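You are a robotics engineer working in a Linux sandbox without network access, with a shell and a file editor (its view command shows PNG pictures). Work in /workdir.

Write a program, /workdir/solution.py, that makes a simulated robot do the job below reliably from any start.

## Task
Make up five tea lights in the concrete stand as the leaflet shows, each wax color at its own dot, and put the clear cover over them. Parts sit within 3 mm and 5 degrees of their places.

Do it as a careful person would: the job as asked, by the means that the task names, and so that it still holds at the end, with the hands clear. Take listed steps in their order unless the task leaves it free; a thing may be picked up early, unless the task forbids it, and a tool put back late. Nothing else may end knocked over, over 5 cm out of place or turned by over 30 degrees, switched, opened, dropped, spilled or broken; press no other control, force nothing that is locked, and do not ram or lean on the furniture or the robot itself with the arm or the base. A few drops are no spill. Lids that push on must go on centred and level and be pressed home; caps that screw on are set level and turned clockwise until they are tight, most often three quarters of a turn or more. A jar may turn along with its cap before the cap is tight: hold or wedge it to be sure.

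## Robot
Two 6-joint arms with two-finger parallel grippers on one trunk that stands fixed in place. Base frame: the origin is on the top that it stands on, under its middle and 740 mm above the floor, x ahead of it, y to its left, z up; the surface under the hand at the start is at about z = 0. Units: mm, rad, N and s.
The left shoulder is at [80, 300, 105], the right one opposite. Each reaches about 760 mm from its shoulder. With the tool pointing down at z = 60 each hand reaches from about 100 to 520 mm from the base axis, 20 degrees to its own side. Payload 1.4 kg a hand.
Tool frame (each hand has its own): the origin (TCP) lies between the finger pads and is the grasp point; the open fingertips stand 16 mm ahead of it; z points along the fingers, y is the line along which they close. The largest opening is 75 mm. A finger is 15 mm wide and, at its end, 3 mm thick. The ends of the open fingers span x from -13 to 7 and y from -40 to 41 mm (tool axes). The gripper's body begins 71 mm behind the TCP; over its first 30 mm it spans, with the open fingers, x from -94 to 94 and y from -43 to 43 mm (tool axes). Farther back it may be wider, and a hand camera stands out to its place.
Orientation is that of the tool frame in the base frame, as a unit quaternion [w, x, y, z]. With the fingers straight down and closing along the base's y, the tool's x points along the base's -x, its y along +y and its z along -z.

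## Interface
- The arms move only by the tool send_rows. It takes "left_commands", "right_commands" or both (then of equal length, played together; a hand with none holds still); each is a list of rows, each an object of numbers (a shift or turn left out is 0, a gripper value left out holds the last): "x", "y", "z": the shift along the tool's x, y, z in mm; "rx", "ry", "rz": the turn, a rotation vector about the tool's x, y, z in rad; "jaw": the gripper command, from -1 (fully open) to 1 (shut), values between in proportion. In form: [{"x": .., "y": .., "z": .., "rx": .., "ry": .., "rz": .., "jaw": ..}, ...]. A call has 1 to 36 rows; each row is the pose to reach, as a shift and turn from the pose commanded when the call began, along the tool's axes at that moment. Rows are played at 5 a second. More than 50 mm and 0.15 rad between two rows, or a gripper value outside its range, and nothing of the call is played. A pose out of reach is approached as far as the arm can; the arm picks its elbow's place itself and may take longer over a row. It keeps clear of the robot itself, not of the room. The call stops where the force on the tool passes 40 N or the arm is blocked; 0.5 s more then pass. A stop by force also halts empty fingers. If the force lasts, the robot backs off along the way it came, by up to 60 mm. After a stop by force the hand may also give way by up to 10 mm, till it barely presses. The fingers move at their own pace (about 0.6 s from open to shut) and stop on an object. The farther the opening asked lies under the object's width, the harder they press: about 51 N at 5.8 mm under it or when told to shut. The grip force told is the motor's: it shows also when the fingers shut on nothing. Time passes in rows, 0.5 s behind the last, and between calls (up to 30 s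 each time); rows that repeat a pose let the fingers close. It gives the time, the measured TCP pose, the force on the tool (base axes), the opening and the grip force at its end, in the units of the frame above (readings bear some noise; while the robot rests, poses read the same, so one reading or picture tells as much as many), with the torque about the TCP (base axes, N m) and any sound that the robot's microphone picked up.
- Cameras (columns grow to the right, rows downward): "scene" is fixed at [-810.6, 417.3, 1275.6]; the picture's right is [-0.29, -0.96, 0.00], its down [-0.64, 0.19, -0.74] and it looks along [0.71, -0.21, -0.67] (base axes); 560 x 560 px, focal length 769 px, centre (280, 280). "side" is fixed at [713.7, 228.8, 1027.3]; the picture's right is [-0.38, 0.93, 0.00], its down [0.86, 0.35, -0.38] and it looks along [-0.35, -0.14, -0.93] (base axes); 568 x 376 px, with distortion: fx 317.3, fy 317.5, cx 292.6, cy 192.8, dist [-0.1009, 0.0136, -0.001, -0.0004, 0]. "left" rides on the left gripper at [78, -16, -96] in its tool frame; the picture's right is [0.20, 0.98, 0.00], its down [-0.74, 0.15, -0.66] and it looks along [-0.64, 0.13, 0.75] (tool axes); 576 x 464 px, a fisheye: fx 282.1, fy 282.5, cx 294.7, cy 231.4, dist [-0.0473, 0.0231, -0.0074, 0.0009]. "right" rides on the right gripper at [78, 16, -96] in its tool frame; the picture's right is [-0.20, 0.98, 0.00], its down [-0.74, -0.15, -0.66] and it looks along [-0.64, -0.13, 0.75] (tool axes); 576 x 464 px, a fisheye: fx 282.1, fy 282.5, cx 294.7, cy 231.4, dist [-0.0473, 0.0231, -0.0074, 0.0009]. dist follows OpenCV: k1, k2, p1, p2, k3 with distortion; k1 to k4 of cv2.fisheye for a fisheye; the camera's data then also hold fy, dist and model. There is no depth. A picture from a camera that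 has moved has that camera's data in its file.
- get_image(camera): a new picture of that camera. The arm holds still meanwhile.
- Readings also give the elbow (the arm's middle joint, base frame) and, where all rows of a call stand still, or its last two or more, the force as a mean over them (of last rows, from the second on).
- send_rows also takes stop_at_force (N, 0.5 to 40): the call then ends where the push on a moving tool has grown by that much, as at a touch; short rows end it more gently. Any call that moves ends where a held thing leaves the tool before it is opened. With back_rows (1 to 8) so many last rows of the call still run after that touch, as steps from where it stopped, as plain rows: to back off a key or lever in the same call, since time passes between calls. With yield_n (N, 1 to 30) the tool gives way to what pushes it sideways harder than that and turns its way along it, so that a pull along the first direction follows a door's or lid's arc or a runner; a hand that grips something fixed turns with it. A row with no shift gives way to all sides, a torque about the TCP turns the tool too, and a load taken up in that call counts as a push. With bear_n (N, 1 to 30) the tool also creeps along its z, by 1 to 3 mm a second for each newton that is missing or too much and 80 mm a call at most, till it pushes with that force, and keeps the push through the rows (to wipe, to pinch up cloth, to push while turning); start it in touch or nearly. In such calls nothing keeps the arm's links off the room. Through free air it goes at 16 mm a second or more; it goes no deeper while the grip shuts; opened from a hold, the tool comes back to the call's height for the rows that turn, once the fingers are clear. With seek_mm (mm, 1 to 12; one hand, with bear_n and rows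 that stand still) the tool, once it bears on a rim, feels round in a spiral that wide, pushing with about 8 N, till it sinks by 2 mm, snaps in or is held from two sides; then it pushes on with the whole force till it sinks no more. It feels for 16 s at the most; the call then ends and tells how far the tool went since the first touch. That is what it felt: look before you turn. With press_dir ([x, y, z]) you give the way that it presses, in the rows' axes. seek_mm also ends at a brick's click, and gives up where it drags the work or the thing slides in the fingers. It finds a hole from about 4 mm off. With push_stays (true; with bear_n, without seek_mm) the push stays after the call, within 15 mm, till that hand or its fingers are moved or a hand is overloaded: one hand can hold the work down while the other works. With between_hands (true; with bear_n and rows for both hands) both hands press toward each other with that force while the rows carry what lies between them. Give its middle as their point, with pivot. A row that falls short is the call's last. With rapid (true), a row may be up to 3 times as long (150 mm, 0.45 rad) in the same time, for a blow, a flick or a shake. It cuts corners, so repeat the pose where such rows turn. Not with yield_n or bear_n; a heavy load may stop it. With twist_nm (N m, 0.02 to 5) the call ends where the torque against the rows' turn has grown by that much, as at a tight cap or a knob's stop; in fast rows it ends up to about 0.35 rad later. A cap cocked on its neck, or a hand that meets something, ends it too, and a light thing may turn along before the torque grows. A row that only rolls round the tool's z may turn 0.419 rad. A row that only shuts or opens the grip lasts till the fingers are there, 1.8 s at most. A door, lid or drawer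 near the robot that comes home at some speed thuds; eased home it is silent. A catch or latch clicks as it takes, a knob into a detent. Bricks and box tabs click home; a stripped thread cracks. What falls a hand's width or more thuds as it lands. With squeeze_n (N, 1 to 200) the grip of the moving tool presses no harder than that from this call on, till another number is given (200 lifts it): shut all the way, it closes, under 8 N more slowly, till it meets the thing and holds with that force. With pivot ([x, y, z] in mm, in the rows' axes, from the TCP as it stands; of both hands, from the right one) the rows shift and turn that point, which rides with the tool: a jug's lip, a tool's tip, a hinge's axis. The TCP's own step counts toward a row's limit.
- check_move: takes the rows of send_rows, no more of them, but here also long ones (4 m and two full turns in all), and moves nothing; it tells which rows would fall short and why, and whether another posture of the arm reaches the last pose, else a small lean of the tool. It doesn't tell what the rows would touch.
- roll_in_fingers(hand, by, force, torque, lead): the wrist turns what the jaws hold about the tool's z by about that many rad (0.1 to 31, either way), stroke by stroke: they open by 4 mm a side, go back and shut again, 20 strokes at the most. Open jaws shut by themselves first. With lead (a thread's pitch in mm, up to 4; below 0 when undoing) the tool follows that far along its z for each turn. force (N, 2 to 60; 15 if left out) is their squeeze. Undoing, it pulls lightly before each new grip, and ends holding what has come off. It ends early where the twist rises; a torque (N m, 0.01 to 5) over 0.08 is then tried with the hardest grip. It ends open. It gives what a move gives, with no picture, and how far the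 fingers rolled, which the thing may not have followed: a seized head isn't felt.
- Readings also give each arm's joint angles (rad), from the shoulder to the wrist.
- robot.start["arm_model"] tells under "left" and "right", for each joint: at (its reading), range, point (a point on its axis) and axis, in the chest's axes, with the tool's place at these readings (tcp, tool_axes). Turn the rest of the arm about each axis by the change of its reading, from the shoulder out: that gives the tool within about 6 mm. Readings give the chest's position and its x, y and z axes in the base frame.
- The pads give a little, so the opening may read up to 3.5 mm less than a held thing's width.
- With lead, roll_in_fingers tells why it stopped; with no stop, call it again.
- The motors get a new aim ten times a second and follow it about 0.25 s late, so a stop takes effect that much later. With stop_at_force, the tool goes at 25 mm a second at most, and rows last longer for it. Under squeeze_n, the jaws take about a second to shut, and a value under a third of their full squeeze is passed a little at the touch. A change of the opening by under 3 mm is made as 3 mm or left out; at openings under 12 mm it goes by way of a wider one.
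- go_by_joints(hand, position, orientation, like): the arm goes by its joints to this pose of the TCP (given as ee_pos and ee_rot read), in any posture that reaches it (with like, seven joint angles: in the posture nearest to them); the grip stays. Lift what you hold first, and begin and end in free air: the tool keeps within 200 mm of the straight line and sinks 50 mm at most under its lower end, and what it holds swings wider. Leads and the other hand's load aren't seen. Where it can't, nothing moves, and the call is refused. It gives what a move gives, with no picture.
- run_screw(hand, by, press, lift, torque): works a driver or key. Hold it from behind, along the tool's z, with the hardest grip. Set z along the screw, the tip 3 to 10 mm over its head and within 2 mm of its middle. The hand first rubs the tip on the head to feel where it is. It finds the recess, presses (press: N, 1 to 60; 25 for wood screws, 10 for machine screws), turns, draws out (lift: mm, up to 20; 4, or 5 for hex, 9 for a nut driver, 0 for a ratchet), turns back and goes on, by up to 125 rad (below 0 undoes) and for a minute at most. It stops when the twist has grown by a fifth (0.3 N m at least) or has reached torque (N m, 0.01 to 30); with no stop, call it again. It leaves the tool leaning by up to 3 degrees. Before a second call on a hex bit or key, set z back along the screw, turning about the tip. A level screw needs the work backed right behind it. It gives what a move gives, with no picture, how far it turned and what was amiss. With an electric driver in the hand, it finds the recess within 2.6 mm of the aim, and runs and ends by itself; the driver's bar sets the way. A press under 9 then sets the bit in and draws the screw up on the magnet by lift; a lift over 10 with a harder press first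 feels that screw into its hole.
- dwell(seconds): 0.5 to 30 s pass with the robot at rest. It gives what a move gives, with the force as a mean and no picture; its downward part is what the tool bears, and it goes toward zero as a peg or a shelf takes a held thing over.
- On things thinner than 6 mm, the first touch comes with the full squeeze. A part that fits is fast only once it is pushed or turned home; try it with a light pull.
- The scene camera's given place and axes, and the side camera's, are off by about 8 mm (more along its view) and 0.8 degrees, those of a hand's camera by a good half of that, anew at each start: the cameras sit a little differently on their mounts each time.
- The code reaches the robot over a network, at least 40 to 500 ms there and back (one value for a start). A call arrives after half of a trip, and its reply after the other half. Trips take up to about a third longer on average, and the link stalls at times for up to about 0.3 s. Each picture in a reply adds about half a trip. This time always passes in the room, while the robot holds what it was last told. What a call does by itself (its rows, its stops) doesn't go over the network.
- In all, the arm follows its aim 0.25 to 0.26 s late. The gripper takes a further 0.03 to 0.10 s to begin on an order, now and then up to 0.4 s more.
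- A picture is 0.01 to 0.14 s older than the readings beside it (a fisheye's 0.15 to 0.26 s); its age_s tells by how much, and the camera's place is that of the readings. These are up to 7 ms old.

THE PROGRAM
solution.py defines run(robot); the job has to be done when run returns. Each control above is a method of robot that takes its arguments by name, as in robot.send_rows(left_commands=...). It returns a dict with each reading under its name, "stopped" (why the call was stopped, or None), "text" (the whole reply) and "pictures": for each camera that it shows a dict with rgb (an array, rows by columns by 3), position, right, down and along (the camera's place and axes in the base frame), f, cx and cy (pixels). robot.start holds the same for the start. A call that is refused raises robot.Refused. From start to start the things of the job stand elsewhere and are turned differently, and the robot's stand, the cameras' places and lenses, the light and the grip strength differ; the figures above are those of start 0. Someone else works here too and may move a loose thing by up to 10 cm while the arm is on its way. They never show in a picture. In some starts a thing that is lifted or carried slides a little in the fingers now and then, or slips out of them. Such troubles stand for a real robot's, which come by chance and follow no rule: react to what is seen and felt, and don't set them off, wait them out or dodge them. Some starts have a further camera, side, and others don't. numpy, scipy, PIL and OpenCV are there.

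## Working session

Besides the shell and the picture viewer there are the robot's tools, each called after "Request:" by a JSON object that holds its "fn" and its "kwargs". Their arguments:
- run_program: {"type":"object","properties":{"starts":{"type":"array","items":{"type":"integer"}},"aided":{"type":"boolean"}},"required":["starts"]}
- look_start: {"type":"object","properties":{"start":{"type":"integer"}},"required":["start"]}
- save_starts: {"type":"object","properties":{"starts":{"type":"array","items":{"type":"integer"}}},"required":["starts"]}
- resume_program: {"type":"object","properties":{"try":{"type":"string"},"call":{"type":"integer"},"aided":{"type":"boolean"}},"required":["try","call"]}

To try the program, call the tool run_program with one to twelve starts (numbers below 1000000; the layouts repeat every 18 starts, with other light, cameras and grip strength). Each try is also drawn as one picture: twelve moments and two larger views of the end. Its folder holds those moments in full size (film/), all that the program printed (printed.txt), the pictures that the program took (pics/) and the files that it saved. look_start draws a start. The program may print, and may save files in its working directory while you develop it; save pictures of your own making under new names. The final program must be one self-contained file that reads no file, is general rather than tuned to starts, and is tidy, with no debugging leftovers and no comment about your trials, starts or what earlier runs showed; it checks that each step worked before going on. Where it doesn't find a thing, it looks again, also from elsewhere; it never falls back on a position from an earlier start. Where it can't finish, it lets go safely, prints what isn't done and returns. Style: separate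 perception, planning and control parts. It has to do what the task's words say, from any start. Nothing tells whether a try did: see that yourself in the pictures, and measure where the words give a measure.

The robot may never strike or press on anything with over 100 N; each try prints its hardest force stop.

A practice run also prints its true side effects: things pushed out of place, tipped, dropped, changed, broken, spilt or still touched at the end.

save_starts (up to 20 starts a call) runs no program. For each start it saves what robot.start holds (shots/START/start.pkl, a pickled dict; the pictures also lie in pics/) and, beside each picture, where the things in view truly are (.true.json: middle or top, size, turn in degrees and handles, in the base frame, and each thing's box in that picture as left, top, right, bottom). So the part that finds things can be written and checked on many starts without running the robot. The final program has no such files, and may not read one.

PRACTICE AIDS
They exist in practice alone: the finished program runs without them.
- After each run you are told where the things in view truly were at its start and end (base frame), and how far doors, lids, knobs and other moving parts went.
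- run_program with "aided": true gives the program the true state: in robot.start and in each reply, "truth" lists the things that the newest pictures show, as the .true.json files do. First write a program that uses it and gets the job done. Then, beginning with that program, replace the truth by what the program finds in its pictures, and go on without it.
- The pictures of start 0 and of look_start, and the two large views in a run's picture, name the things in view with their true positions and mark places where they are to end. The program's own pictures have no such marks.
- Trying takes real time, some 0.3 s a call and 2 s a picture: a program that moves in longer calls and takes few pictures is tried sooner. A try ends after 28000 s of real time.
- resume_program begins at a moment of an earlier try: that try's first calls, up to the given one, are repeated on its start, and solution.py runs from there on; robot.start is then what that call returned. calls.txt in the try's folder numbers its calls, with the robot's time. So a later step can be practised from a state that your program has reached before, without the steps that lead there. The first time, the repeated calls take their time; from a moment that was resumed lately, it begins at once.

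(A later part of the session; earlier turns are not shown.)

```bash
cd /workdir && cat src/s5_scene.py src/s5_sight.py
```

```text
from s4_estimate import *  # dev
# ======================================================================================
# Perception, part 5: the map of the table
# ======================================================================================

LAYERS = ("cup", "wick", "wax")  # what goes into each pocket, in this order
ON_TOP = "top"  # stands for a pocket where the cover's place is meant
FOUND, ABSENT, UNCLEAR = "found", "absent", "unclear"
GONE = 2  # so many looks in a row must lack a thing
WIDEST = {"cup": 18.0, "wick": 20.0, "wax": 45.0, "stand": 36.0, "cover": 20.0}  # how far off a thing is still known again
ROUND_FREEDOM = [5.0, 5.0, 2.0, 0.004, 0.004, 0.001]
LONG_FREEDOM = [5.0, 5.0, 5.0, 0.03, 0.03, 0.05]
CELLS = grid(np.arange(-100.0, 860.0, 25.0), np.arange(-700.0, 760.0, 25.0), [0.0])[:, :, 0]


@dataclass
class Shot:
    """A hand camera's view, with the posture that it was taken in."""
    hand: str
    q: np.ndarray
    slack: float
    view: View
    with_leaflet: np.ndarray  # the view's mask as it is with the leaflet left in


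class Scene:
    """What is known of the things on the table, and of the parts in the stand."""

    def __init__(self, start, estimate):
        self.estimate = estimate
        self.things = []
        self.stacks = {pocket: [] for pocket in [*range(len(POCKETS)), ON_TOP]}  # the parts in the stand, from the bottom up
        self.dots = np.zeros((len(POCKETS), len(HUES)))  # votes for the colour of each pocket's dot
        self.carried = None
        self.open_view, self.busy_view = {}, {}  # what each camera can see, with its hand open or holding a part
        for hand in HANDS:
            picture, tool = start["pictures"][hand], estimate.tool(hand)
            estimate.sight(hand, None, fit_fingers(View(picture, estimate.camera(hand)), tool, start[hand + "_opening"]))
            self.open_view[hand], self.busy_view[hand] = (View(picture, estimate.camera(hand)) for _ in range(2))
            self.open_view[hand].hide_gripper(estimate.tool(hand), FULL_OPENING)
            self.busy_view[hand].hide_spheres(estimate.tool(hand)([[0.0, 0.0, FINGERTIP]]), [28.0])
            for opening in (0.0, 35.0):
                self.busy_view[hand].hide_gripper(estimate.tool(hand), opening)
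        overviews = {name: self._masked(picture, name if name in HANDS else None, FULL_OPENING)
                     for name, picture in start["pictures"].items()}
        self.leaflet = None
        self.place_leaflet(list(overviews.values()))
        self.looks, self.grey_looks = np.zeros(CELLS.shape[:2]), np.zeros(CELLS.shape[:2])
        self.table = self._table_cells(overviews["scene"])

    def _table_cells(self, view):
        """The cells in reach that an overview doesn't show to be off the table."""
        view.hide_leaflet(self.leaflet, 10.0)
        maybe = (~view.shows(CELLS) | is_grey(view, CELLS, 0.3)).astype(np.uint8)
        in_reach = np.min([norm(CELLS - ARM_BASE[hand]) for hand in HANDS], 0) < 800.0
        beside = self.leaflet.local(CELLS)
        return (cv2.dilate(maybe, np.ones((3, 3))) > 0) & in_reach & (leaflet_distance(beside) > 0.0) & (beside[..., 1] < 130.0)

    def place_leaflet(self, views):
        robot = np.vstack([robot_spheres(hand, self.estimate.joints(hand))[0] for hand in HANDS])
        self.leaflet = find_leaflet(views, robot, self.leaflet)

    def _masked(self, picture, carrier, opening):
        view = View(picture, self.estimate.camera(carrier) if carrier else Camera(picture))
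        view.hide_spheres(*mast_spheres())
        for hand in HANDS:
            if hand == carrier:
                view.hide_gripper(self.estimate.tool(hand), opening)
                view.hide_spheres(*column_spheres(hand))
            else:
                centres, radii = robot_spheres(hand, self.estimate.joints(hand))
                view.hide_spheres(centres, radii + 8.0)
        return view

    def shot(self, hand, picture, opening):
        view = self._masked(picture, hand, opening)
        shot = Shot(hand, self.estimate.q[hand], self.estimate.slack[hand], view, view.clear.copy())
        view.hide_leaflet(self.leaflet, 8.0)
        return shot

    # ---- what the map tells

    def of_kind(self, kind):
        """The things of a kind on the table, save those that are missed at their places."""
        return [thing for thing in self.things if thing.kind == kind and thing.misses < GONE]

    def one(self, kind):
        return next(iter(self.of_kind(kind)), None)

    @property
    def filled(self):
        return [len(self.stacks[pocket]) for pocket in range(len(POCKETS))]

    @property
    def seated(self):
        return [part for parts in self.stacks.values() for part in parts]

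    def pockets_without(self, kind):
        pockets = range(len(POCKETS)) if kind in LAYERS else [ON_TOP]
        return [pocket for pocket in pockets if all(part.kind != kind for part in self.stacks[pocket])]

    def lacking(self, kind):
        """How many more things of a kind there should be on the table."""
        wanted = 1 if kind == "stand" else len(self.pockets_without(kind))
        return wanted - len(self.of_kind(kind)) - (self.carried is not None and self.carried.kind == kind)

    def middle(self, pocket):
        return self.one("stand").pose([0.0 if pocket == ON_TOP else POCKETS[pocket], 0.0, 0.0])

    def pocket(self, pocket):
        """Where the next part goes: the middle of the pocket, or of the cup in it."""
        return at_height(self.stacks[pocket][0].place, 0.0) if self.stacks[pocket] else self.middle(pocket)

    def pockets_for(self, thing):
        """The pockets that lack a part; a wax blank has only the one with its colour."""
        pockets = self.pockets_without(thing.kind)
        if thing.kind == "wax":
            blanks = [thing] + [blank for blank in self.of_kind("wax") if blank is not thing]
            likeness = unit(np.array([blank.votes for blank in blanks])) @ unit(self.dots[pockets]).T
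            pockets = [pockets[k] for row, k in zip(*linear_sum_assignment(-likeness)) if row == 0 and likeness[0, k] > 0.3]
        return pockets

    def solids(self, without=()):
        """Upright cylinders (x, y, top, radius) and boxes (pose, top) that stand for all but some things."""
        things = [thing for thing in self.things + self.seated if thing not in without]
        cylinders = [(*(thing.place + HEIGHT[thing.kind] * UP), 2.5 if thing.kind == "wick" else RADIUS[thing.kind] + 0.6)
                     for thing in things if thing.kind in RADIUS]
        return np.reshape(cylinders, (-1, 4)), [(thing.pose, HEIGHT[thing.kind]) for thing in things if thing.kind not in RADIUS]

    def room(self, place, without=None):
        """Distance of a place from the nearest known thing."""
        distances = [leaflet_distance(self.leaflet.local(place)) + 10.0, norm(place[:2]) - 45.0]
        for thing in self.things:
            local = thing.pose.local(place)[:2]
            if thing is not without and thing.misses < GONE:
                distances.append(norm(local) - RADIUS[thing.kind] if thing.kind in RADIUS else box_distance(np.abs(local) - OUTLINE))
        return min(distances)

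    def bare_places(self):
        """Places with bare table all round."""
        bare = cv2.erode((self.grey_looks > 0.6 * self.looks).astype(np.uint8), np.ones((3, 3))) > 0
        return [place for place in CELLS[bare] if place[0] > 120.0 and all(bearing(hand, place)[1] > 170.0 for hand in HANDS)]

    # ---- what the hands change

    def take(self, thing):
        self.things.remove(thing)
        self.carried, thing.tried = thing, []

    def put(self, pose):
        """The carried thing now stands on the table."""
        self.estimate.loosen(self.carried, 3.0, pose)
        self.things.append(self.carried)
        self.carried = None

    def seat(self, pocket):
        """The carried part now sits in a pocket."""
        part = self.estimate.add(self.carried.kind, Pose(self.one("stand").pose.local(self.pocket(pocket))), 1.0)
        part.stand, self.carried = self.one("stand"), None
        self.stacks[pocket].append(part)
        self.estimate.loosen(part.stand, 0.3)
        return part

    def unseat(self, pocket, thing):
        """The top part of a pocket is carried again, as the thing that it was on the table."""
        self.stacks[pocket].pop()
        self.carried = thing

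    # ---- what the pictures tell

    def outline(self, kind, pose, eye, thing=None):
        """The edges of a thing at a pose that other things leave in sight, and their share of them all."""
        local_eye, seated = pose.local(eye), thing is not None and thing.stand is not None
        if kind in RADIUS:
            whole = part_outline(kind, local_eye, seated)
        else:
            whole = stand_outline(local_eye, self.filled) if kind == "stand" else cover_outline(local_eye)
        hiding = [(other.place + HEIGHT[other.kind] * UP, RADIUS[other.kind])
                  for other in self.of_kind("cup") + self.of_kind("wax") if other is not thing]
        if kind != "stand" and not seated and self.one("stand"):
            hiding += [(self.one("stand").pose([along, 0.0, 32.0 if self.seated else 18.0]), 27.0)
                       for along in np.linspace(-100.0, 100.0, 9)]
        part = unhidden(whole, local_eye, [(*pose.local(top), radius) for top, radius in hiding])
        return part, len(part) / max(len(whole), 1)

    def match(self, view, kind, pose, reach, thing=None):
        """Fits a thing within `reach` of a pose. Returns the verdict and the fit."""
        eye = view.camera.pose.p
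        distance, height = norm(eye - pose.p), eye[2] - pose.p[2]
        steep_enough = height > distance * (0.25 if distance < 200.0 else 0.4 if kind in RADIUS else 0.3)
        if distance > (240.0 if pose.p[2] and kind in RADIUS else 380.0 if kind == "wick" else 480.0) or not steep_enough:
            return UNCLEAR, None
        least = 0.45 if kind in RADIUS and thing else 0.55 if kind in RADIUS else 0.14 if thing and distance < 220.0 else 0.3
        outline, share = self.outline(kind, pose, eye, thing)
        if len(outline) < 8 or share * view.shows(pose(outline.points)).mean() < least:
            return UNCLEAR, None
        if kind in RADIUS:
            found = fit(view, outline, search(view, outline, pose, reach), ROUND_FREEDOM)
        else:
            pose = search(view, outline, pose, reach, reach / 250.0)
            found = fit(view, self.outline(kind, pose, eye, thing)[0], pose, LONG_FREEDOM, (4.0, 3.0, 2.0, 1.5))
        found.seen *= share
        if found.seen > least and self._bears_out(view, kind, found, thing):
            return self._judge_ends(view, found.pose, reach > 12.0) if kind == "stand" else FOUND, found
        plain = found.seen > (0.85 if kind in RADIUS else 0.5) and distance < 300.0 and height > 0.55 * distance
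        return ABSENT if plain and found.support < (0.45 if kind in ("cup", "stand") else 0.55) else UNCLEAR, found

    def _judge_ends(self, view, pose, mistakable):
        """The verdict on a stand by its ends, as the rest of it fits as well when it is a pocket off."""
        def end_fit(end, beyond):
            tried = pose @ Pose(end * beyond * heading(0.0))
            outline = stand_outline(tried.local(view.camera.pose.p), self.filled)
            return fit(view, outline[end * outline.points[:, 0] > 74.0], tried, [0.5] * 3 + [0.001] * 3, (2.0,))

        ends = {end: found.support for end in (-1.0, 1.0) if (found := end_fit(end, 0.0)).seen > 0.35}
        if min(ends.values(), default=1.0) < 0.25:
            return ABSENT
        rivals = {end: end_fit(end, POCKETS[3]) for end in ends if mistakable}
        margins = [ends[end] - rival.support for end, rival in rivals.items() if rival.seen > 0.35]
        return UNCLEAR if mistakable and min(margins, default=0.0) < 0.53 else FOUND

    @staticmethod
    def _bears_out(view, kind, found, thing):
        """Whether a fit is a thing of its kind. One that isn't expected has to look the part in more than its edges."""
        if kind == "wick":
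            known = thing and (thing.stand or thing.hits > 1.0 and norm(found.pose.p - thing.place) < 4.0)
            stem = None if known else stem_contrast(view, found.pose)
            return found.support > (0.65 if known else 0.75) and (stem is None or stem > 0.06)
        if kind in RADIUS and not thing:
            top = found.pose(HEIGHT[kind] * UP)
            around = circle(top, RADIUS[kind] + 8.0, BRIGHT, 16).points
            if colour_votes(view, top, 10.0)[1] != (kind == "wax") or is_grey(view, around, 0.3).mean() < 0.4 * (kind == "cup"):
                return False
        if kind in RADIUS:
            return found.support > (0.55 if kind == "cup" else 0.7)
        return found.support > (0.6 if kind == "stand" else 0.7) and len(found.outline) > (30 if kind == "stand" else 25)

    def track(self, shot, thing):
        """Looks for a thing at its place, and takes in what is seen."""
        view, estimate = shot.view, self.estimate
        view.camera = estimate.camera(shot.hand)
        scale = norm(view.camera.pose.p - thing.place) / view.camera.focal[0]
        reach = np.clip(3.5 * scale * estimate.doubt(shot.hand, thing) + 2.0, 4.0, WIDEST[thing.kind])
        verdict, found = self.match(view, thing.kind, thing.pose, reach, thing)
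        if verdict == FOUND and thing.votes.any() and reach > 12.0:
            votes = colour_votes(view, found.pose(HEIGHT["wax"] * UP), 10.0)[0]
            verdict = FOUND if unit(votes) @ unit(thing.votes) > 0.7 else UNCLEAR
        if verdict == FOUND and not self._take_in(shot, thing, found):
            verdict = UNCLEAR
            if found.support > 0.75 and found.seen > 0.4 and not thing.stand:
                estimate.loosen(thing, 3.0)
                verdict = FOUND if self._take_in(shot, thing, found) else UNCLEAR
        thing.misses += verdict == ABSENT
        return verdict

    def _take_in(self, shot, thing, found):
        view = shot.view
        if not self.estimate.sight(shot.hand, thing, found, 0.5 if thing.kind in ("cup", "cover") or thing.stand else 0.25):
            return False
        view.camera = self.estimate.camera(shot.hand)
        thing.hits += found.support * (200.0 / norm(view.camera.pose.p - thing.place)) ** 2
        thing.misses = 0
        if thing.kind == "wax":
            thing.votes += colour_votes(view, thing.place + HEIGHT["wax"] * UP, 10.0)[0]
        for pocket, level in enumerate(self.filled if thing.kind == "stand" else []):
            if not level:
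                self.dots[pocket] += colour_votes(view, thing.pose([POCKETS[pocket], 0.0, FLOOR]), 5.0)[0]
        return True

    def _enter(self, kind, pose, spread=40.0):
        """Puts a thing on the map. It is taken for the nearest one of its kind that is missed, if there is one."""
        missed = [thing for thing in self.things if thing.kind == kind and thing.misses >= GONE]
        if not missed:
            self.things.append(self.estimate.add(kind, pose, spread))
            return self.things[-1]
        thing = min(missed, key=lambda thing: norm(thing.place - pose.p))
        if norm(thing.place - pose.p) > 10.0:
            thing.tried = []
        self.estimate.loosen(thing, spread, pose)
        thing.votes, thing.hits, thing.misses = 0.0 * thing.votes, 0.0, 0
        return thing

    def discover(self, shot, kind):
        """Adds the things of a kind that a shot shows and the map lacks."""
        view = shot.view
        view.camera = self.estimate.camera(shot.hand)
        if kind == "stand":
            pose, score = stand_place(view)
            for old in [thing for thing in self.things if thing.kind == kind]:
                pose = on_table(*pose.p[:2], old.pose.yaw + wrap(pose.yaw - old.pose.yaw, np.pi))
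            verdict, found = self.match(view, kind, pose, 14.0) if score > (0.5 if self.seated else 0.7) else (UNCLEAR, None)
            if verdict == FOUND and found.support > 0.78:
                self.dots[np.equal(self.filled, 0)] = 0.0
                self._take_in(shot, self._enter(kind, found.pose), found)
            return
        for place in wax_places(view) if kind == "wax" else ring_places(view, kind):
            near = norm(place - view.camera.pose.p) < 400.0 and self.table[norm(CELLS - place) < 30.0].any()
            if near and self.room(place, self.one("cover")) > RADIUS[kind] - 5.0:
                verdict, found = self.match(view, kind, Pose(place), 6.0 if kind == "wax" else 2.0)
                if verdict == FOUND:
                    self._take_in(shot, self._enter(kind, found.pose), found)

    def replay(self, shots):
        """Goes through shots with each arm's posture recalled, and then returns to the present ones."""
        estimate = self.estimate
        present = {hand: (estimate.q[hand], estimate.slack[hand]) for hand in HANDS}
        for shot in shots:
            estimate.recall(shot.hand, shot.q, shot.slack)
            yield shot
            shot.view.shed()
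        for hand in HANDS:
            estimate.recall(hand, *present[hand])

    def update(self, shot):
        """Tracks all things in a shot, the easiest first. Returns the verdict on each."""
        order = ("stand", "wax", "wick", "cup", "cover")
        verdicts = {thing: self.track(shot, thing) for thing in sorted(self.things, key=lambda thing: order.index(thing.kind))}
        if self.one("stand"):
            in_sight = [part for parts in self.stacks.values() for part in parts if part.kind == "cup" or part is parts[-1]]
            verdicts.update({part: self.track(shot, part) for part in in_sight})
        return verdicts

    def observe(self, shot):
        """Tracks what is on the map and adds what it lacks. Returns the verdict on each thing."""
        verdicts = self.update(shot)
        for kind in ("stand", *LAYERS):
            if self.lacking(kind) > 0 and (kind == "stand" or self.one("stand")):
                self.discover(shot, kind)
        return verdicts

    def survey(self, shots):
        """Fills the map from shots. Stand and wax, which can't be mistaken, first settle the arms' errors."""
        for kinds in (("stand",), ("wax",), ("cup", "wick")):
            kinds = [kind for kind in kinds if self.lacking(kind) > 0]
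            for shot in self.replay(shots if kinds else []):
                self.update(shot)
                for kind in kinds:
                    if kind != "stand" or self.lacking(kind):
                        self.discover(shot, kind)
        if self.lacking("cover"):
            missed = [thing for thing in self.things if thing.kind == "cover" and len(shots) < 10]
            area = (missed[0].place, 260.0) if missed else (CELLS[self.table].mean(0), 520.0)
            pose, score = cover_place([shot.view for shot in shots], *area)
            if score > 0.2:
                self._enter("cover", pose, 6.0)
        tally = Counter()
        for shot in self.replay(shots):
            for thing, verdict in self.update(shot).items():
                tally[thing] += (verdict == FOUND) - (verdict == ABSENT)
            shown = shows_well(shot.view, shot.view.camera, CELLS)
            self.looks += shown
            self.grey_looks += shown & is_grey(shot.view, CELLS, 0.55)
        self.things = [thing for thing in self.things if tally[thing] >= 0 or thing.kind == "stand"]
        for kind in LAYERS:
            for thing in sorted(self.of_kind(kind), key=lambda thing: thing.hits)[:max(-self.lacking(kind), 0)]:
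                self.things.remove(thing)
        if len(shots) > 15 and self.one("stand"):
            for shot in shots:
                shot.view.clear = shot.with_leaflet
            self.place_leaflet([shot.view for shot in shots])
from s5_scene import *  # dev
# ======================================================================================
# Perception, part 6: parts in the fingers
# ======================================================================================

PINCH = np.array([0.0, 0.0, 9.0])  # the point of the tool that a part turns about when it slides
# Takes the tool frame to one in which the pads lie level and x runs along the camera's line of sight.
PADS = Pose(R=turn(2, -0.93) @ turn(0, np.pi / 2))


@dataclass(eq=False)
class Load:
    """A part in the fingers. Its foot's pose is kept in the frame of the hand's camera."""
    kind: str
    seen: Pose

    def fit(self, view, seat, reach, depth):
        """Fits a round part that may have slid between the pads. The fit's pose is in the camera's frame."""
        view = view.through(PADS @ seat)
        foot = view.camera.pose @ self.seen
        pivot = Pose(foot.local(PADS(PINCH)))
        outline = part_outline(self.kind, foot.local(view.camera.pose.p))
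        outline.points = outline.points - pivot.p
        found = fit(view, outline, search(view, outline, foot @ pivot, reach, 0.2), [depth, reach, 0.4, 0.01, 0.01, 0.15])
        found.pose = view.camera.pose.inverse() @ found.pose @ pivot.inverse()
        return found

    def follow(self, view, seat):
        """Takes it in if a view plainly shows a round part to have slid."""
        if self.kind in RADIUS:
            found = self.fit(view, seat, 2.0, 0.15)
            if found.support > 0.82 and norm(found.pose.p - self.seen.p) > 1.7:
                self.seen = found.pose

    def hide(self, view):
        """Masks the part in a view of its hand's camera."""
        if self.kind in RADIUS:
            foot = circle(0.0 * UP, RADIUS[self.kind] + 1.0, BRIGHT, 24).points
            top = foot * (0.2 if self.kind == "wick" else 1.0) + HEIGHT[self.kind] * UP
            view.hide_hull((view.camera.pose @ self.seen)(np.vstack([foot, top])), 3)
```

```bash
cd /workdir && cat exp/inj.py exp/dev.py src/s7_control.py; cat lg.py
```

```text
import random
_put_in, _put_cover, _pocket, _sits = Hand.put_in, Hand.put_cover, Scene.pocket, Hand.sits_well
INJ = dict(off=np.zeros(3), done=set(), n=Counter())
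def pocket(self, k): return _pocket(self, k) + INJ['off']
def put_in(self, k, yaw):
    kind = self.load.kind; rng = random.Random(int(self.robot.start['left_ee_pos'][0] * 10) + k * 7 + len(kind))
    keep = dict(RELEASE_HEIGHT)
    if (kind, k) not in INJ['done']:
        INJ['done'].add((kind, k)); INJ['n'][kind] += 1; n = INJ['n'][kind]; a = rng.randrange(8) * np.pi / 4
        size = {'cup': 2.2 if n in (1, 3, 5) else 0, 'wick': 3.5 if n == 2 else 0, 'wax': 2.5 if n in (4, 5) else 0}[kind]
        if kind == 'wax' and n == 5: RELEASE_HEIGHT['wax'] = 32.
        INJ['off'] = size * heading(facing(self.carrying(Pose(R=turn(2, yaw)))) + a)
        if size: print('INJ', kind, k, size, round(np.degrees(a)))
    try: _put_in(self, k, yaw)
    finally: INJ['off'] = np.zeros(3); RELEASE_HEIGHT.update(keep)
def put_cover(self, yaw):
    seen = self.load.seen; INJ['n']['cover'] += 1; n = INJ['n']['cover']
    if n == 1:
        a = int(self.robot.start['left_ee_pos'][0] * 10) % 4
        self.load.seen = seen @ Pose(5.5 * heading(a * np.pi / 2)); print('INJ cover', a)
    try: _put_cover(self, yaw)
    finally:
        if self.load: self.load.seen = seen
def sits_well(self, part, k):
    if part.kind != 'cover': return _sits(self, part, k)
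    start = self.arm.tool; ok = _sits(self, part, k); print('cover verdict', ok)
    for shift in COVER_VIEWS + [(0., -75., 25.), (0., 75., 25.)]:
        with suppress(Setback):
            self.go(start.shifted(turn(2, facing(start)) @ shift), FULL_OPENING); self.arm.glide(self.arm.tool); self.shoot()
    mid = self.scene.middle(k); at = lambda z: Pose(mid + z * UP - start.R @ [-1., 0., FINGERTIP], start.R)
    with suppress(Setback):
        self.go(at(80.), 30.); self.arm.glide(at(66.)); self.look(); got = self.arm.glide(at(45.), sideways=False)
        print('probe', got, self.arm.tool([-1., 0., FINGERTIP])[2].round(1), self.arm.reply[self.name + '_wrist_force']); self.shoot(); self.arm.travel([at(75.)])
    return INJ['n']['cover'] > 1
Scene.pocket, Hand.put_in, Hand.put_cover, Hand.sits_well = pocket, put_in, put_cover, sits_well
import pickle, time, sys, traceback, os
class Recorder:
    """dev only: records replies (without pixels), the call stack and the program's beliefs"""
    def __init__(s, robot): s._r = robot; s.start = robot.start; s.Refused = robot.Refused; s.log = []; s.job = None
    def __getattr__(s, name):
        f = getattr(s._r, name)
        def call(**k):
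            stack = []; fr = sys._getframe(1)
            while fr and fr.f_code.co_name != 'run': stack.append(fr.f_code.co_name); fr = fr.f_back
            if s.log and s.job: s.log[-1]['after'] = belief(s.job)
            t = time.time(); r = f(**k)
            slim = {n: v for n, v in r.items() if n not in ('pictures', 'text')}
            slim['pictures'] = {c: {n: v for n, v in p.items() if n != 'rgb'} for c, p in r.get('pictures', {}).items()}
            s.log.append(dict(name=name, args=k, reply=slim, tag='/'.join(stack[::-1]), t=t, dt=time.time() - t, cpu=time.process_time(), text=r.get('text', '') if r.get('stopped') else '')); return r
        return call
    def save(s): pickle.dump((s.start, s.log), open('rec.pkl', 'wb'))
def belief(job):
    sc = job.scene; e = sc.estimate; P = lambda T: (T.p, T.R)
    return dict(tool={h: P(e.tool(h)) for h in HANDS}, cam={h: P(e.camera(h).pose) for h in HANDS}, filled=list(sc.filled), leaflet=P(sc.leaflet),
                things=[(t.kind, list(HUES)[t.votes.argmax()] if t.kind == 'wax' else None, np.r_[t.place[:2], t.pose.yaw], t.hits, t.misses) for t in sc.things],
                seated=[(t.kind, P(t.pose), e.mean[t.state].copy(), t.hits, t.misses) for t in sc.seated], doubt={h: job.hands[h].arm.doubt for h in HANDS},
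                load=next(((h.load.kind, P(h.load.seen)) for h in job.hands.values() if h.load), None), opening={h: job.hands[h].arm.opening for h in HANDS})
_run, _init = run, Job.__init__
def run(robot):
    robot = Recorder(robot)
    def init(job, r): _init(job, r); robot.job = job
    Job.__init__ = init
    import builtins; globals()['print'] = lambda *a, **k: builtins.print(f'#{len(robot.log)}', *a, **k)
    t = time.time()
    try: _run(robot)
    except Exception: traceback.print_exc(limit=-4, file=sys.stdout)
    finally:
        if robot.log and robot.job: robot.log[-1]['after'] = belief(robot.job)
        robot.save(); import resource
        print(f'[{len(robot.log)} calls {time.time() - t:.0f}s cpu {time.process_time():.0f}s {resource.getrusage(0).ru_maxrss >> 10}MB {os.uname().nodename[:6]}]')
from s6_transfers import *  # dev
# ======================================================================================
# Control, part 1: one arm's moves and grip
# ======================================================================================

# Friction leaves each joint up to 0.01 rad off its aim. A small shake that dies away lets it slip home.
SHAKE = np.array([0.008, 0.014, 0.0, 0.0, 0.012, 0.01])
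FADE = np.r_[np.arange(1.3, 0.15, -0.1) * np.tile([1.0, -1.0], 6), 0.0]
SETTLING = np.array([0.5, 0.5, 0.5, 0.003, 0.003, 0.003])  # how near its aim the TCP then comes to rest
SAGGING = np.array([0.3, 0.3, 1.2, 0.002, 0.002, 0.002])  # by how much that rest may differ in another posture


class Setback(Exception):
    """A step didn't work."""


def read_pose(reply, hand):
    w, x, y, z = reply[hand + "_ee_rot"]
    return Pose(reply[hand + "_ee_pos"], Rotation.from_quat([x, y, z, w]).as_matrix())


def shake_at(hand, q, sideways):
    """Amplitudes of the shake; those of shoulder, elbow and wrist pitch leave the TCP in its place."""
    origins, _ = link_frames(hand, q)
    levers = (origins[-1] - np.array(origins[:3])) @ turn(2, q[0])
    still = np.cross(levers[:, 0], levers[:, 2])
    amplitudes = SHAKE * sideways
    amplitudes[1:4] = np.clip(SHAKE[1] * still / still[0], -0.035, 0.035)
    return amplitudes


class Arm:
    """Moves one hand to true poses, through the estimate of its errors."""

    def __init__(self, robot, hand, estimate):
        self.robot, self.hand, self.estimate = robot, hand, estimate
        self.reply = robot.start
        self.aim, self.doubt = self.reading, (8.0 * SETTLING) ** 2  # the pose last commanded, and its variances

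    @property
    def reading(self):
        return read_pose(self.reply, self.hand)

    @property
    def tool(self):
        return self.estimate.tool(self.hand)

    @property
    def opening(self):
        return max(self.reply[self.hand + "_opening"], 0.0)

    @property
    def gripping(self):
        return self.reply[self.hand + "_gripper_force"] > 3.0

    @property
    def looseness(self):
        """How many times less exactly the arm keeps its height at its present reach than near its base."""
        return 1.0 + max(bearing(self.hand, self.reading.p)[1] - 330.0, 0.0) / 80.0

    def play(self, aims, opening=None, **options):
        """Sends poses, in the readings' terms, as rows. Returns why the call was stopped, if it was."""
        for first in range(0, len(aims), 36):
            rows = []
            for aim in aims[first:first + 36]:
                step = self.aim.inverse() @ aim
                rows.append(dict(zip(("x", "y", "z", "rx", "ry", "rz"), np.r_[step.p, to_rotvec(step.R)].tolist())))
                if opening is not None:
                    rows[-1]["jaw"] = float(1.0 - 2.0 * opening / FULL_OPENING)
            try:
                self.reply = self.robot.send_rows(**{self.hand + "_commands": rows}, **options)
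            except self.robot.Refused as refusal:
                return f"refused: {refusal}"
            self.estimate.follow(self.hand, self.reading)
            lag = self.reading.step_to(aim)
            short = norm(lag[:3] / [1.0, 1.0, np.sqrt(self.looseness)]) > 14.0 or norm(lag[3:]) > 0.12
            stopped = self.reply["stopped"] or ("it fell short" if short else None)
            if stopped:
                self.aim, self.doubt = self.reading, (8.0 * SETTLING) ** 2
                return stopped
            self.aim = aim
        return None

    def move(self, aims, opening=None):
        stopped = self.play(aims, opening)
        if stopped:
            raise Setback(f"the {self.hand} arm was stopped on its way ({stopped})")

    def travel(self, poses, opening=None):
        """Follows a route through free air, and slows down at its end so that the arm doesn't swing on."""
        aims = [self.aim]
        for pose in poses:
            change = aims[-1].step_to(self.estimate.reading_for(self.hand, pose))
            count = int(max(norm(change[:3]) / 48.0, norm(change[3:]) / 0.145)) + 1
            aims += [aims[-1].nudged(change * (k + 1) / count) for k in range(count)]
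        last = aims[-2].step_to(aims[-1])
        self.move(aims[1:-1] + [aims[-2].nudged(share * last) for share in (0.55, 0.85, 1.0, 1.0)], opening)
        self.doubt = np.minimum(self.doubt + SAGGING**2, np.maximum(self.doubt, (2.0 * SAGGING) ** 2))

    def glide(self, pose, sideways=True):
        """Moves straight and exactly to a pose near by, shaking the joints free of their friction.

        Returns whether it got there, rather than being held up by something under the hand.
        """
        goal = self.estimate.reading_for(self.hand, pose)
        change = self.aim.step_to(goal)
        count = int(max(norm(change[:3]) / 10.0, norm(change[3:]) / 0.05)) + 1
        way = [self.aim.nudged(change * (k + 1) / count) for k in range(count)]
        lead, way = way[:-3], way[-3:] + [goal] * len(FADE)
        amplitudes = shake_at(self.hand, inverse(self.hand, goal), sideways)
        self.move(lead + [forward(self.hand, inverse(self.hand, aim) + share * amplitudes) for aim, share in zip(way, FADE)])
        self.estimate.shake(self.hand, sideways)
        miss = self.aim.step_to(self.reading)
        scatter = SETTLING * [1.0, 1.0, self.looseness, 1.0, 1.0, 1.0]
        if change[2] < -3.0 and miss[2] > 1.5 + 3.0 * np.sqrt(self.doubt[2] + scatter[2] ** 2):
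            return False
        gain = self.doubt / (self.doubt + (scatter * (1.0 if sideways else 2.0)) ** 2)
        self.aim, self.doubt = self.aim.nudged(gain * miss), (1.0 - gain) * self.doubt + (0.25 * SETTLING) ** 2
        return True

    def grip(self, opening, squeeze=200.0, rows=2):
        """Sets the opening, or with None only reads it."""
        self.play([self.aim] * rows, opening, **({} if opening is None else {"squeeze_n": squeeze}))
        return self.opening
"""lg.py run [first last] : prints the log of a dev run ; lg.py run -p no... : pictures with beliefs"""
from ds import *
from s9_job import *
def P(t): return Pose(*t)
def short(tag): return '/'.join(t for t in tag.split('/') if t not in ('play','shoot','<lambda>','fill','bring','find_all','stage','advance','fetch','deliver','move','travel','look'))
def near(T,kind,p,col=None):
    c=[t for t in T if kind_of(t['name'])==kind]
    return min(c,key=lambda t:norm(np.array(t['centre'][:2])-p[:2])) if c else None
def show(run,a=0,b=10**9,only=None):
    s,log=load(run)
    for e in log[max(a-1,0):b]:
        r=e['reply']; B=e.get('after')
        if only and only not in e['tag']: continue
        if e['name']=='send_rows':
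            h='left' if 'left_commands' in e['args'] else 'right'; rows=e['args'][h+'_commands']; T=P(B['tool'][h])
            print(e['no'],h[0],short(e['tag']),len(rows),np.array([rows[-1][k] for k in 'xyz']).round(1),'tcp',T.p.round(1),f"p{np.degrees(np.arccos(-T.R[2,2])):.0f} op {r[h+'_opening']} g {r[h+'_gripper_force']}",'F',r[h+'_wrist_force'],r['stopped'] or '')
        else: print(e['no'],'   PIC' if e['name']=='get_image' else e['name'],short(e['tag']))
def prior(log,no):
    return next(e['after'] for e in log[no-2::-1] if 'after' in e)
def view_of(log,no,after=True):
    e=log[no-1]; (h,p),=e['reply']['pictures'].items(); B=e['after'] if after else prior(log,no)
    v=View(rgb(p),Camera(p).at(P(B['cam'][h]))); v.hide_gripper(P(B['tool'][h]),B['opening'][h]); return h,v,B
def pic(log,no,sc=1.,box=None,marks=True):
    h,v,B=view_of(log,no); im=cv2.resize(v.raw[...,::-1],None,fx=sc,fy=sc,interpolation=cv2.INTER_CUBIC); eye=v.camera.pose.p
    items=[(k,on_table(*x),(0,0,255) if m else (0,255,0)) for k,c,x,hi,m in B['things']]
    items+=[(k,P(T),(0,0,255) if m else (255,255,0)) for k,T,x,hi,m in B.get('seated',[]) if k!='wick']
    if B['load']: items.append((B['load'][0],v.camera.pose@P(B['load'][1]),(0,255,255)))
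    for k,T,col in items if marks else []:
        o=stand_outline(T.local(eye),B['filled']) if k=='stand' else lines(np.roll(rectangle(OUTLINE,42),1,0),rectangle(OUTLINE,42),0,4.) if k=='cover' else part_outline(k,T.local(eye))
        pts=T(o.points); pts=pts[v.camera.pose.local(pts)[:,2]>0]
        for q in v.camera.project(pts): cv2.circle(im,tuple(np.round((q+.5)*sc-.5).astype(int)),0 if sc<2 else 1,col,-1)
    if box: im=im[int(box[1]*sc):int(box[3]*sc),int(box[0]*sc):int(box[2]*sc)].copy()
    cv2.putText(im,f"{no} {short(log[no-1]['tag'])}",(3,14),0,.45,(0,255,255)); return im
def sheet(ims,cols,out='/workdir/tmp/m.png'):
    ims=list(ims)
    while len(ims)%cols: ims.append(ims[0]*0)
    cv2.imwrite(out,np.vstack([np.hstack(ims[i:i+cols]) for i in range(0,len(ims),cols)]))
def rundir(x): return x if '/' in x else f'/workdir/runs/{int(x.split("_")[0]):03d}_start{x.split("_")[1]}'
if __name__=='__main__':
    a=sys.argv[1:]; run=rundir(a[0])
    if len(a)>1 and a[1] in('-p','-z','-Z'):
        s,log=load(run); z=a[1]; nos=[int(n) for n in a[2:]]
        sheet([pic(log,n,*{'-p':(1.,None),'-z':(1.6,(120,70,480,330)),'-Z':(3.,(210,130,390,290))}[z]) for n in nos],min(3,len(nos)))
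    elif len(a)>1 and not a[1].isdigit(): show(run,only=a[1])
    else: show(run,*map(int,a[1:]))
def moves(run):
    """true moves of things between the pictures that show them"""
    s,log=load(run); known=[]
    for no,r in [(0,s)]+[(e['no'],e['reply']) for e in log]:
        for t in r.get('truth',[]):
            k=kind_of(t['name']); c=np.array(t['centre'])
            if not k: continue
            if not any(n==t['name'] and norm(c-p)<2.5 for n,p in known):
                known.append((t['name'],c))
                if c[2]<HEIGHT[k]/2+1.5 and no: yield no,t
```

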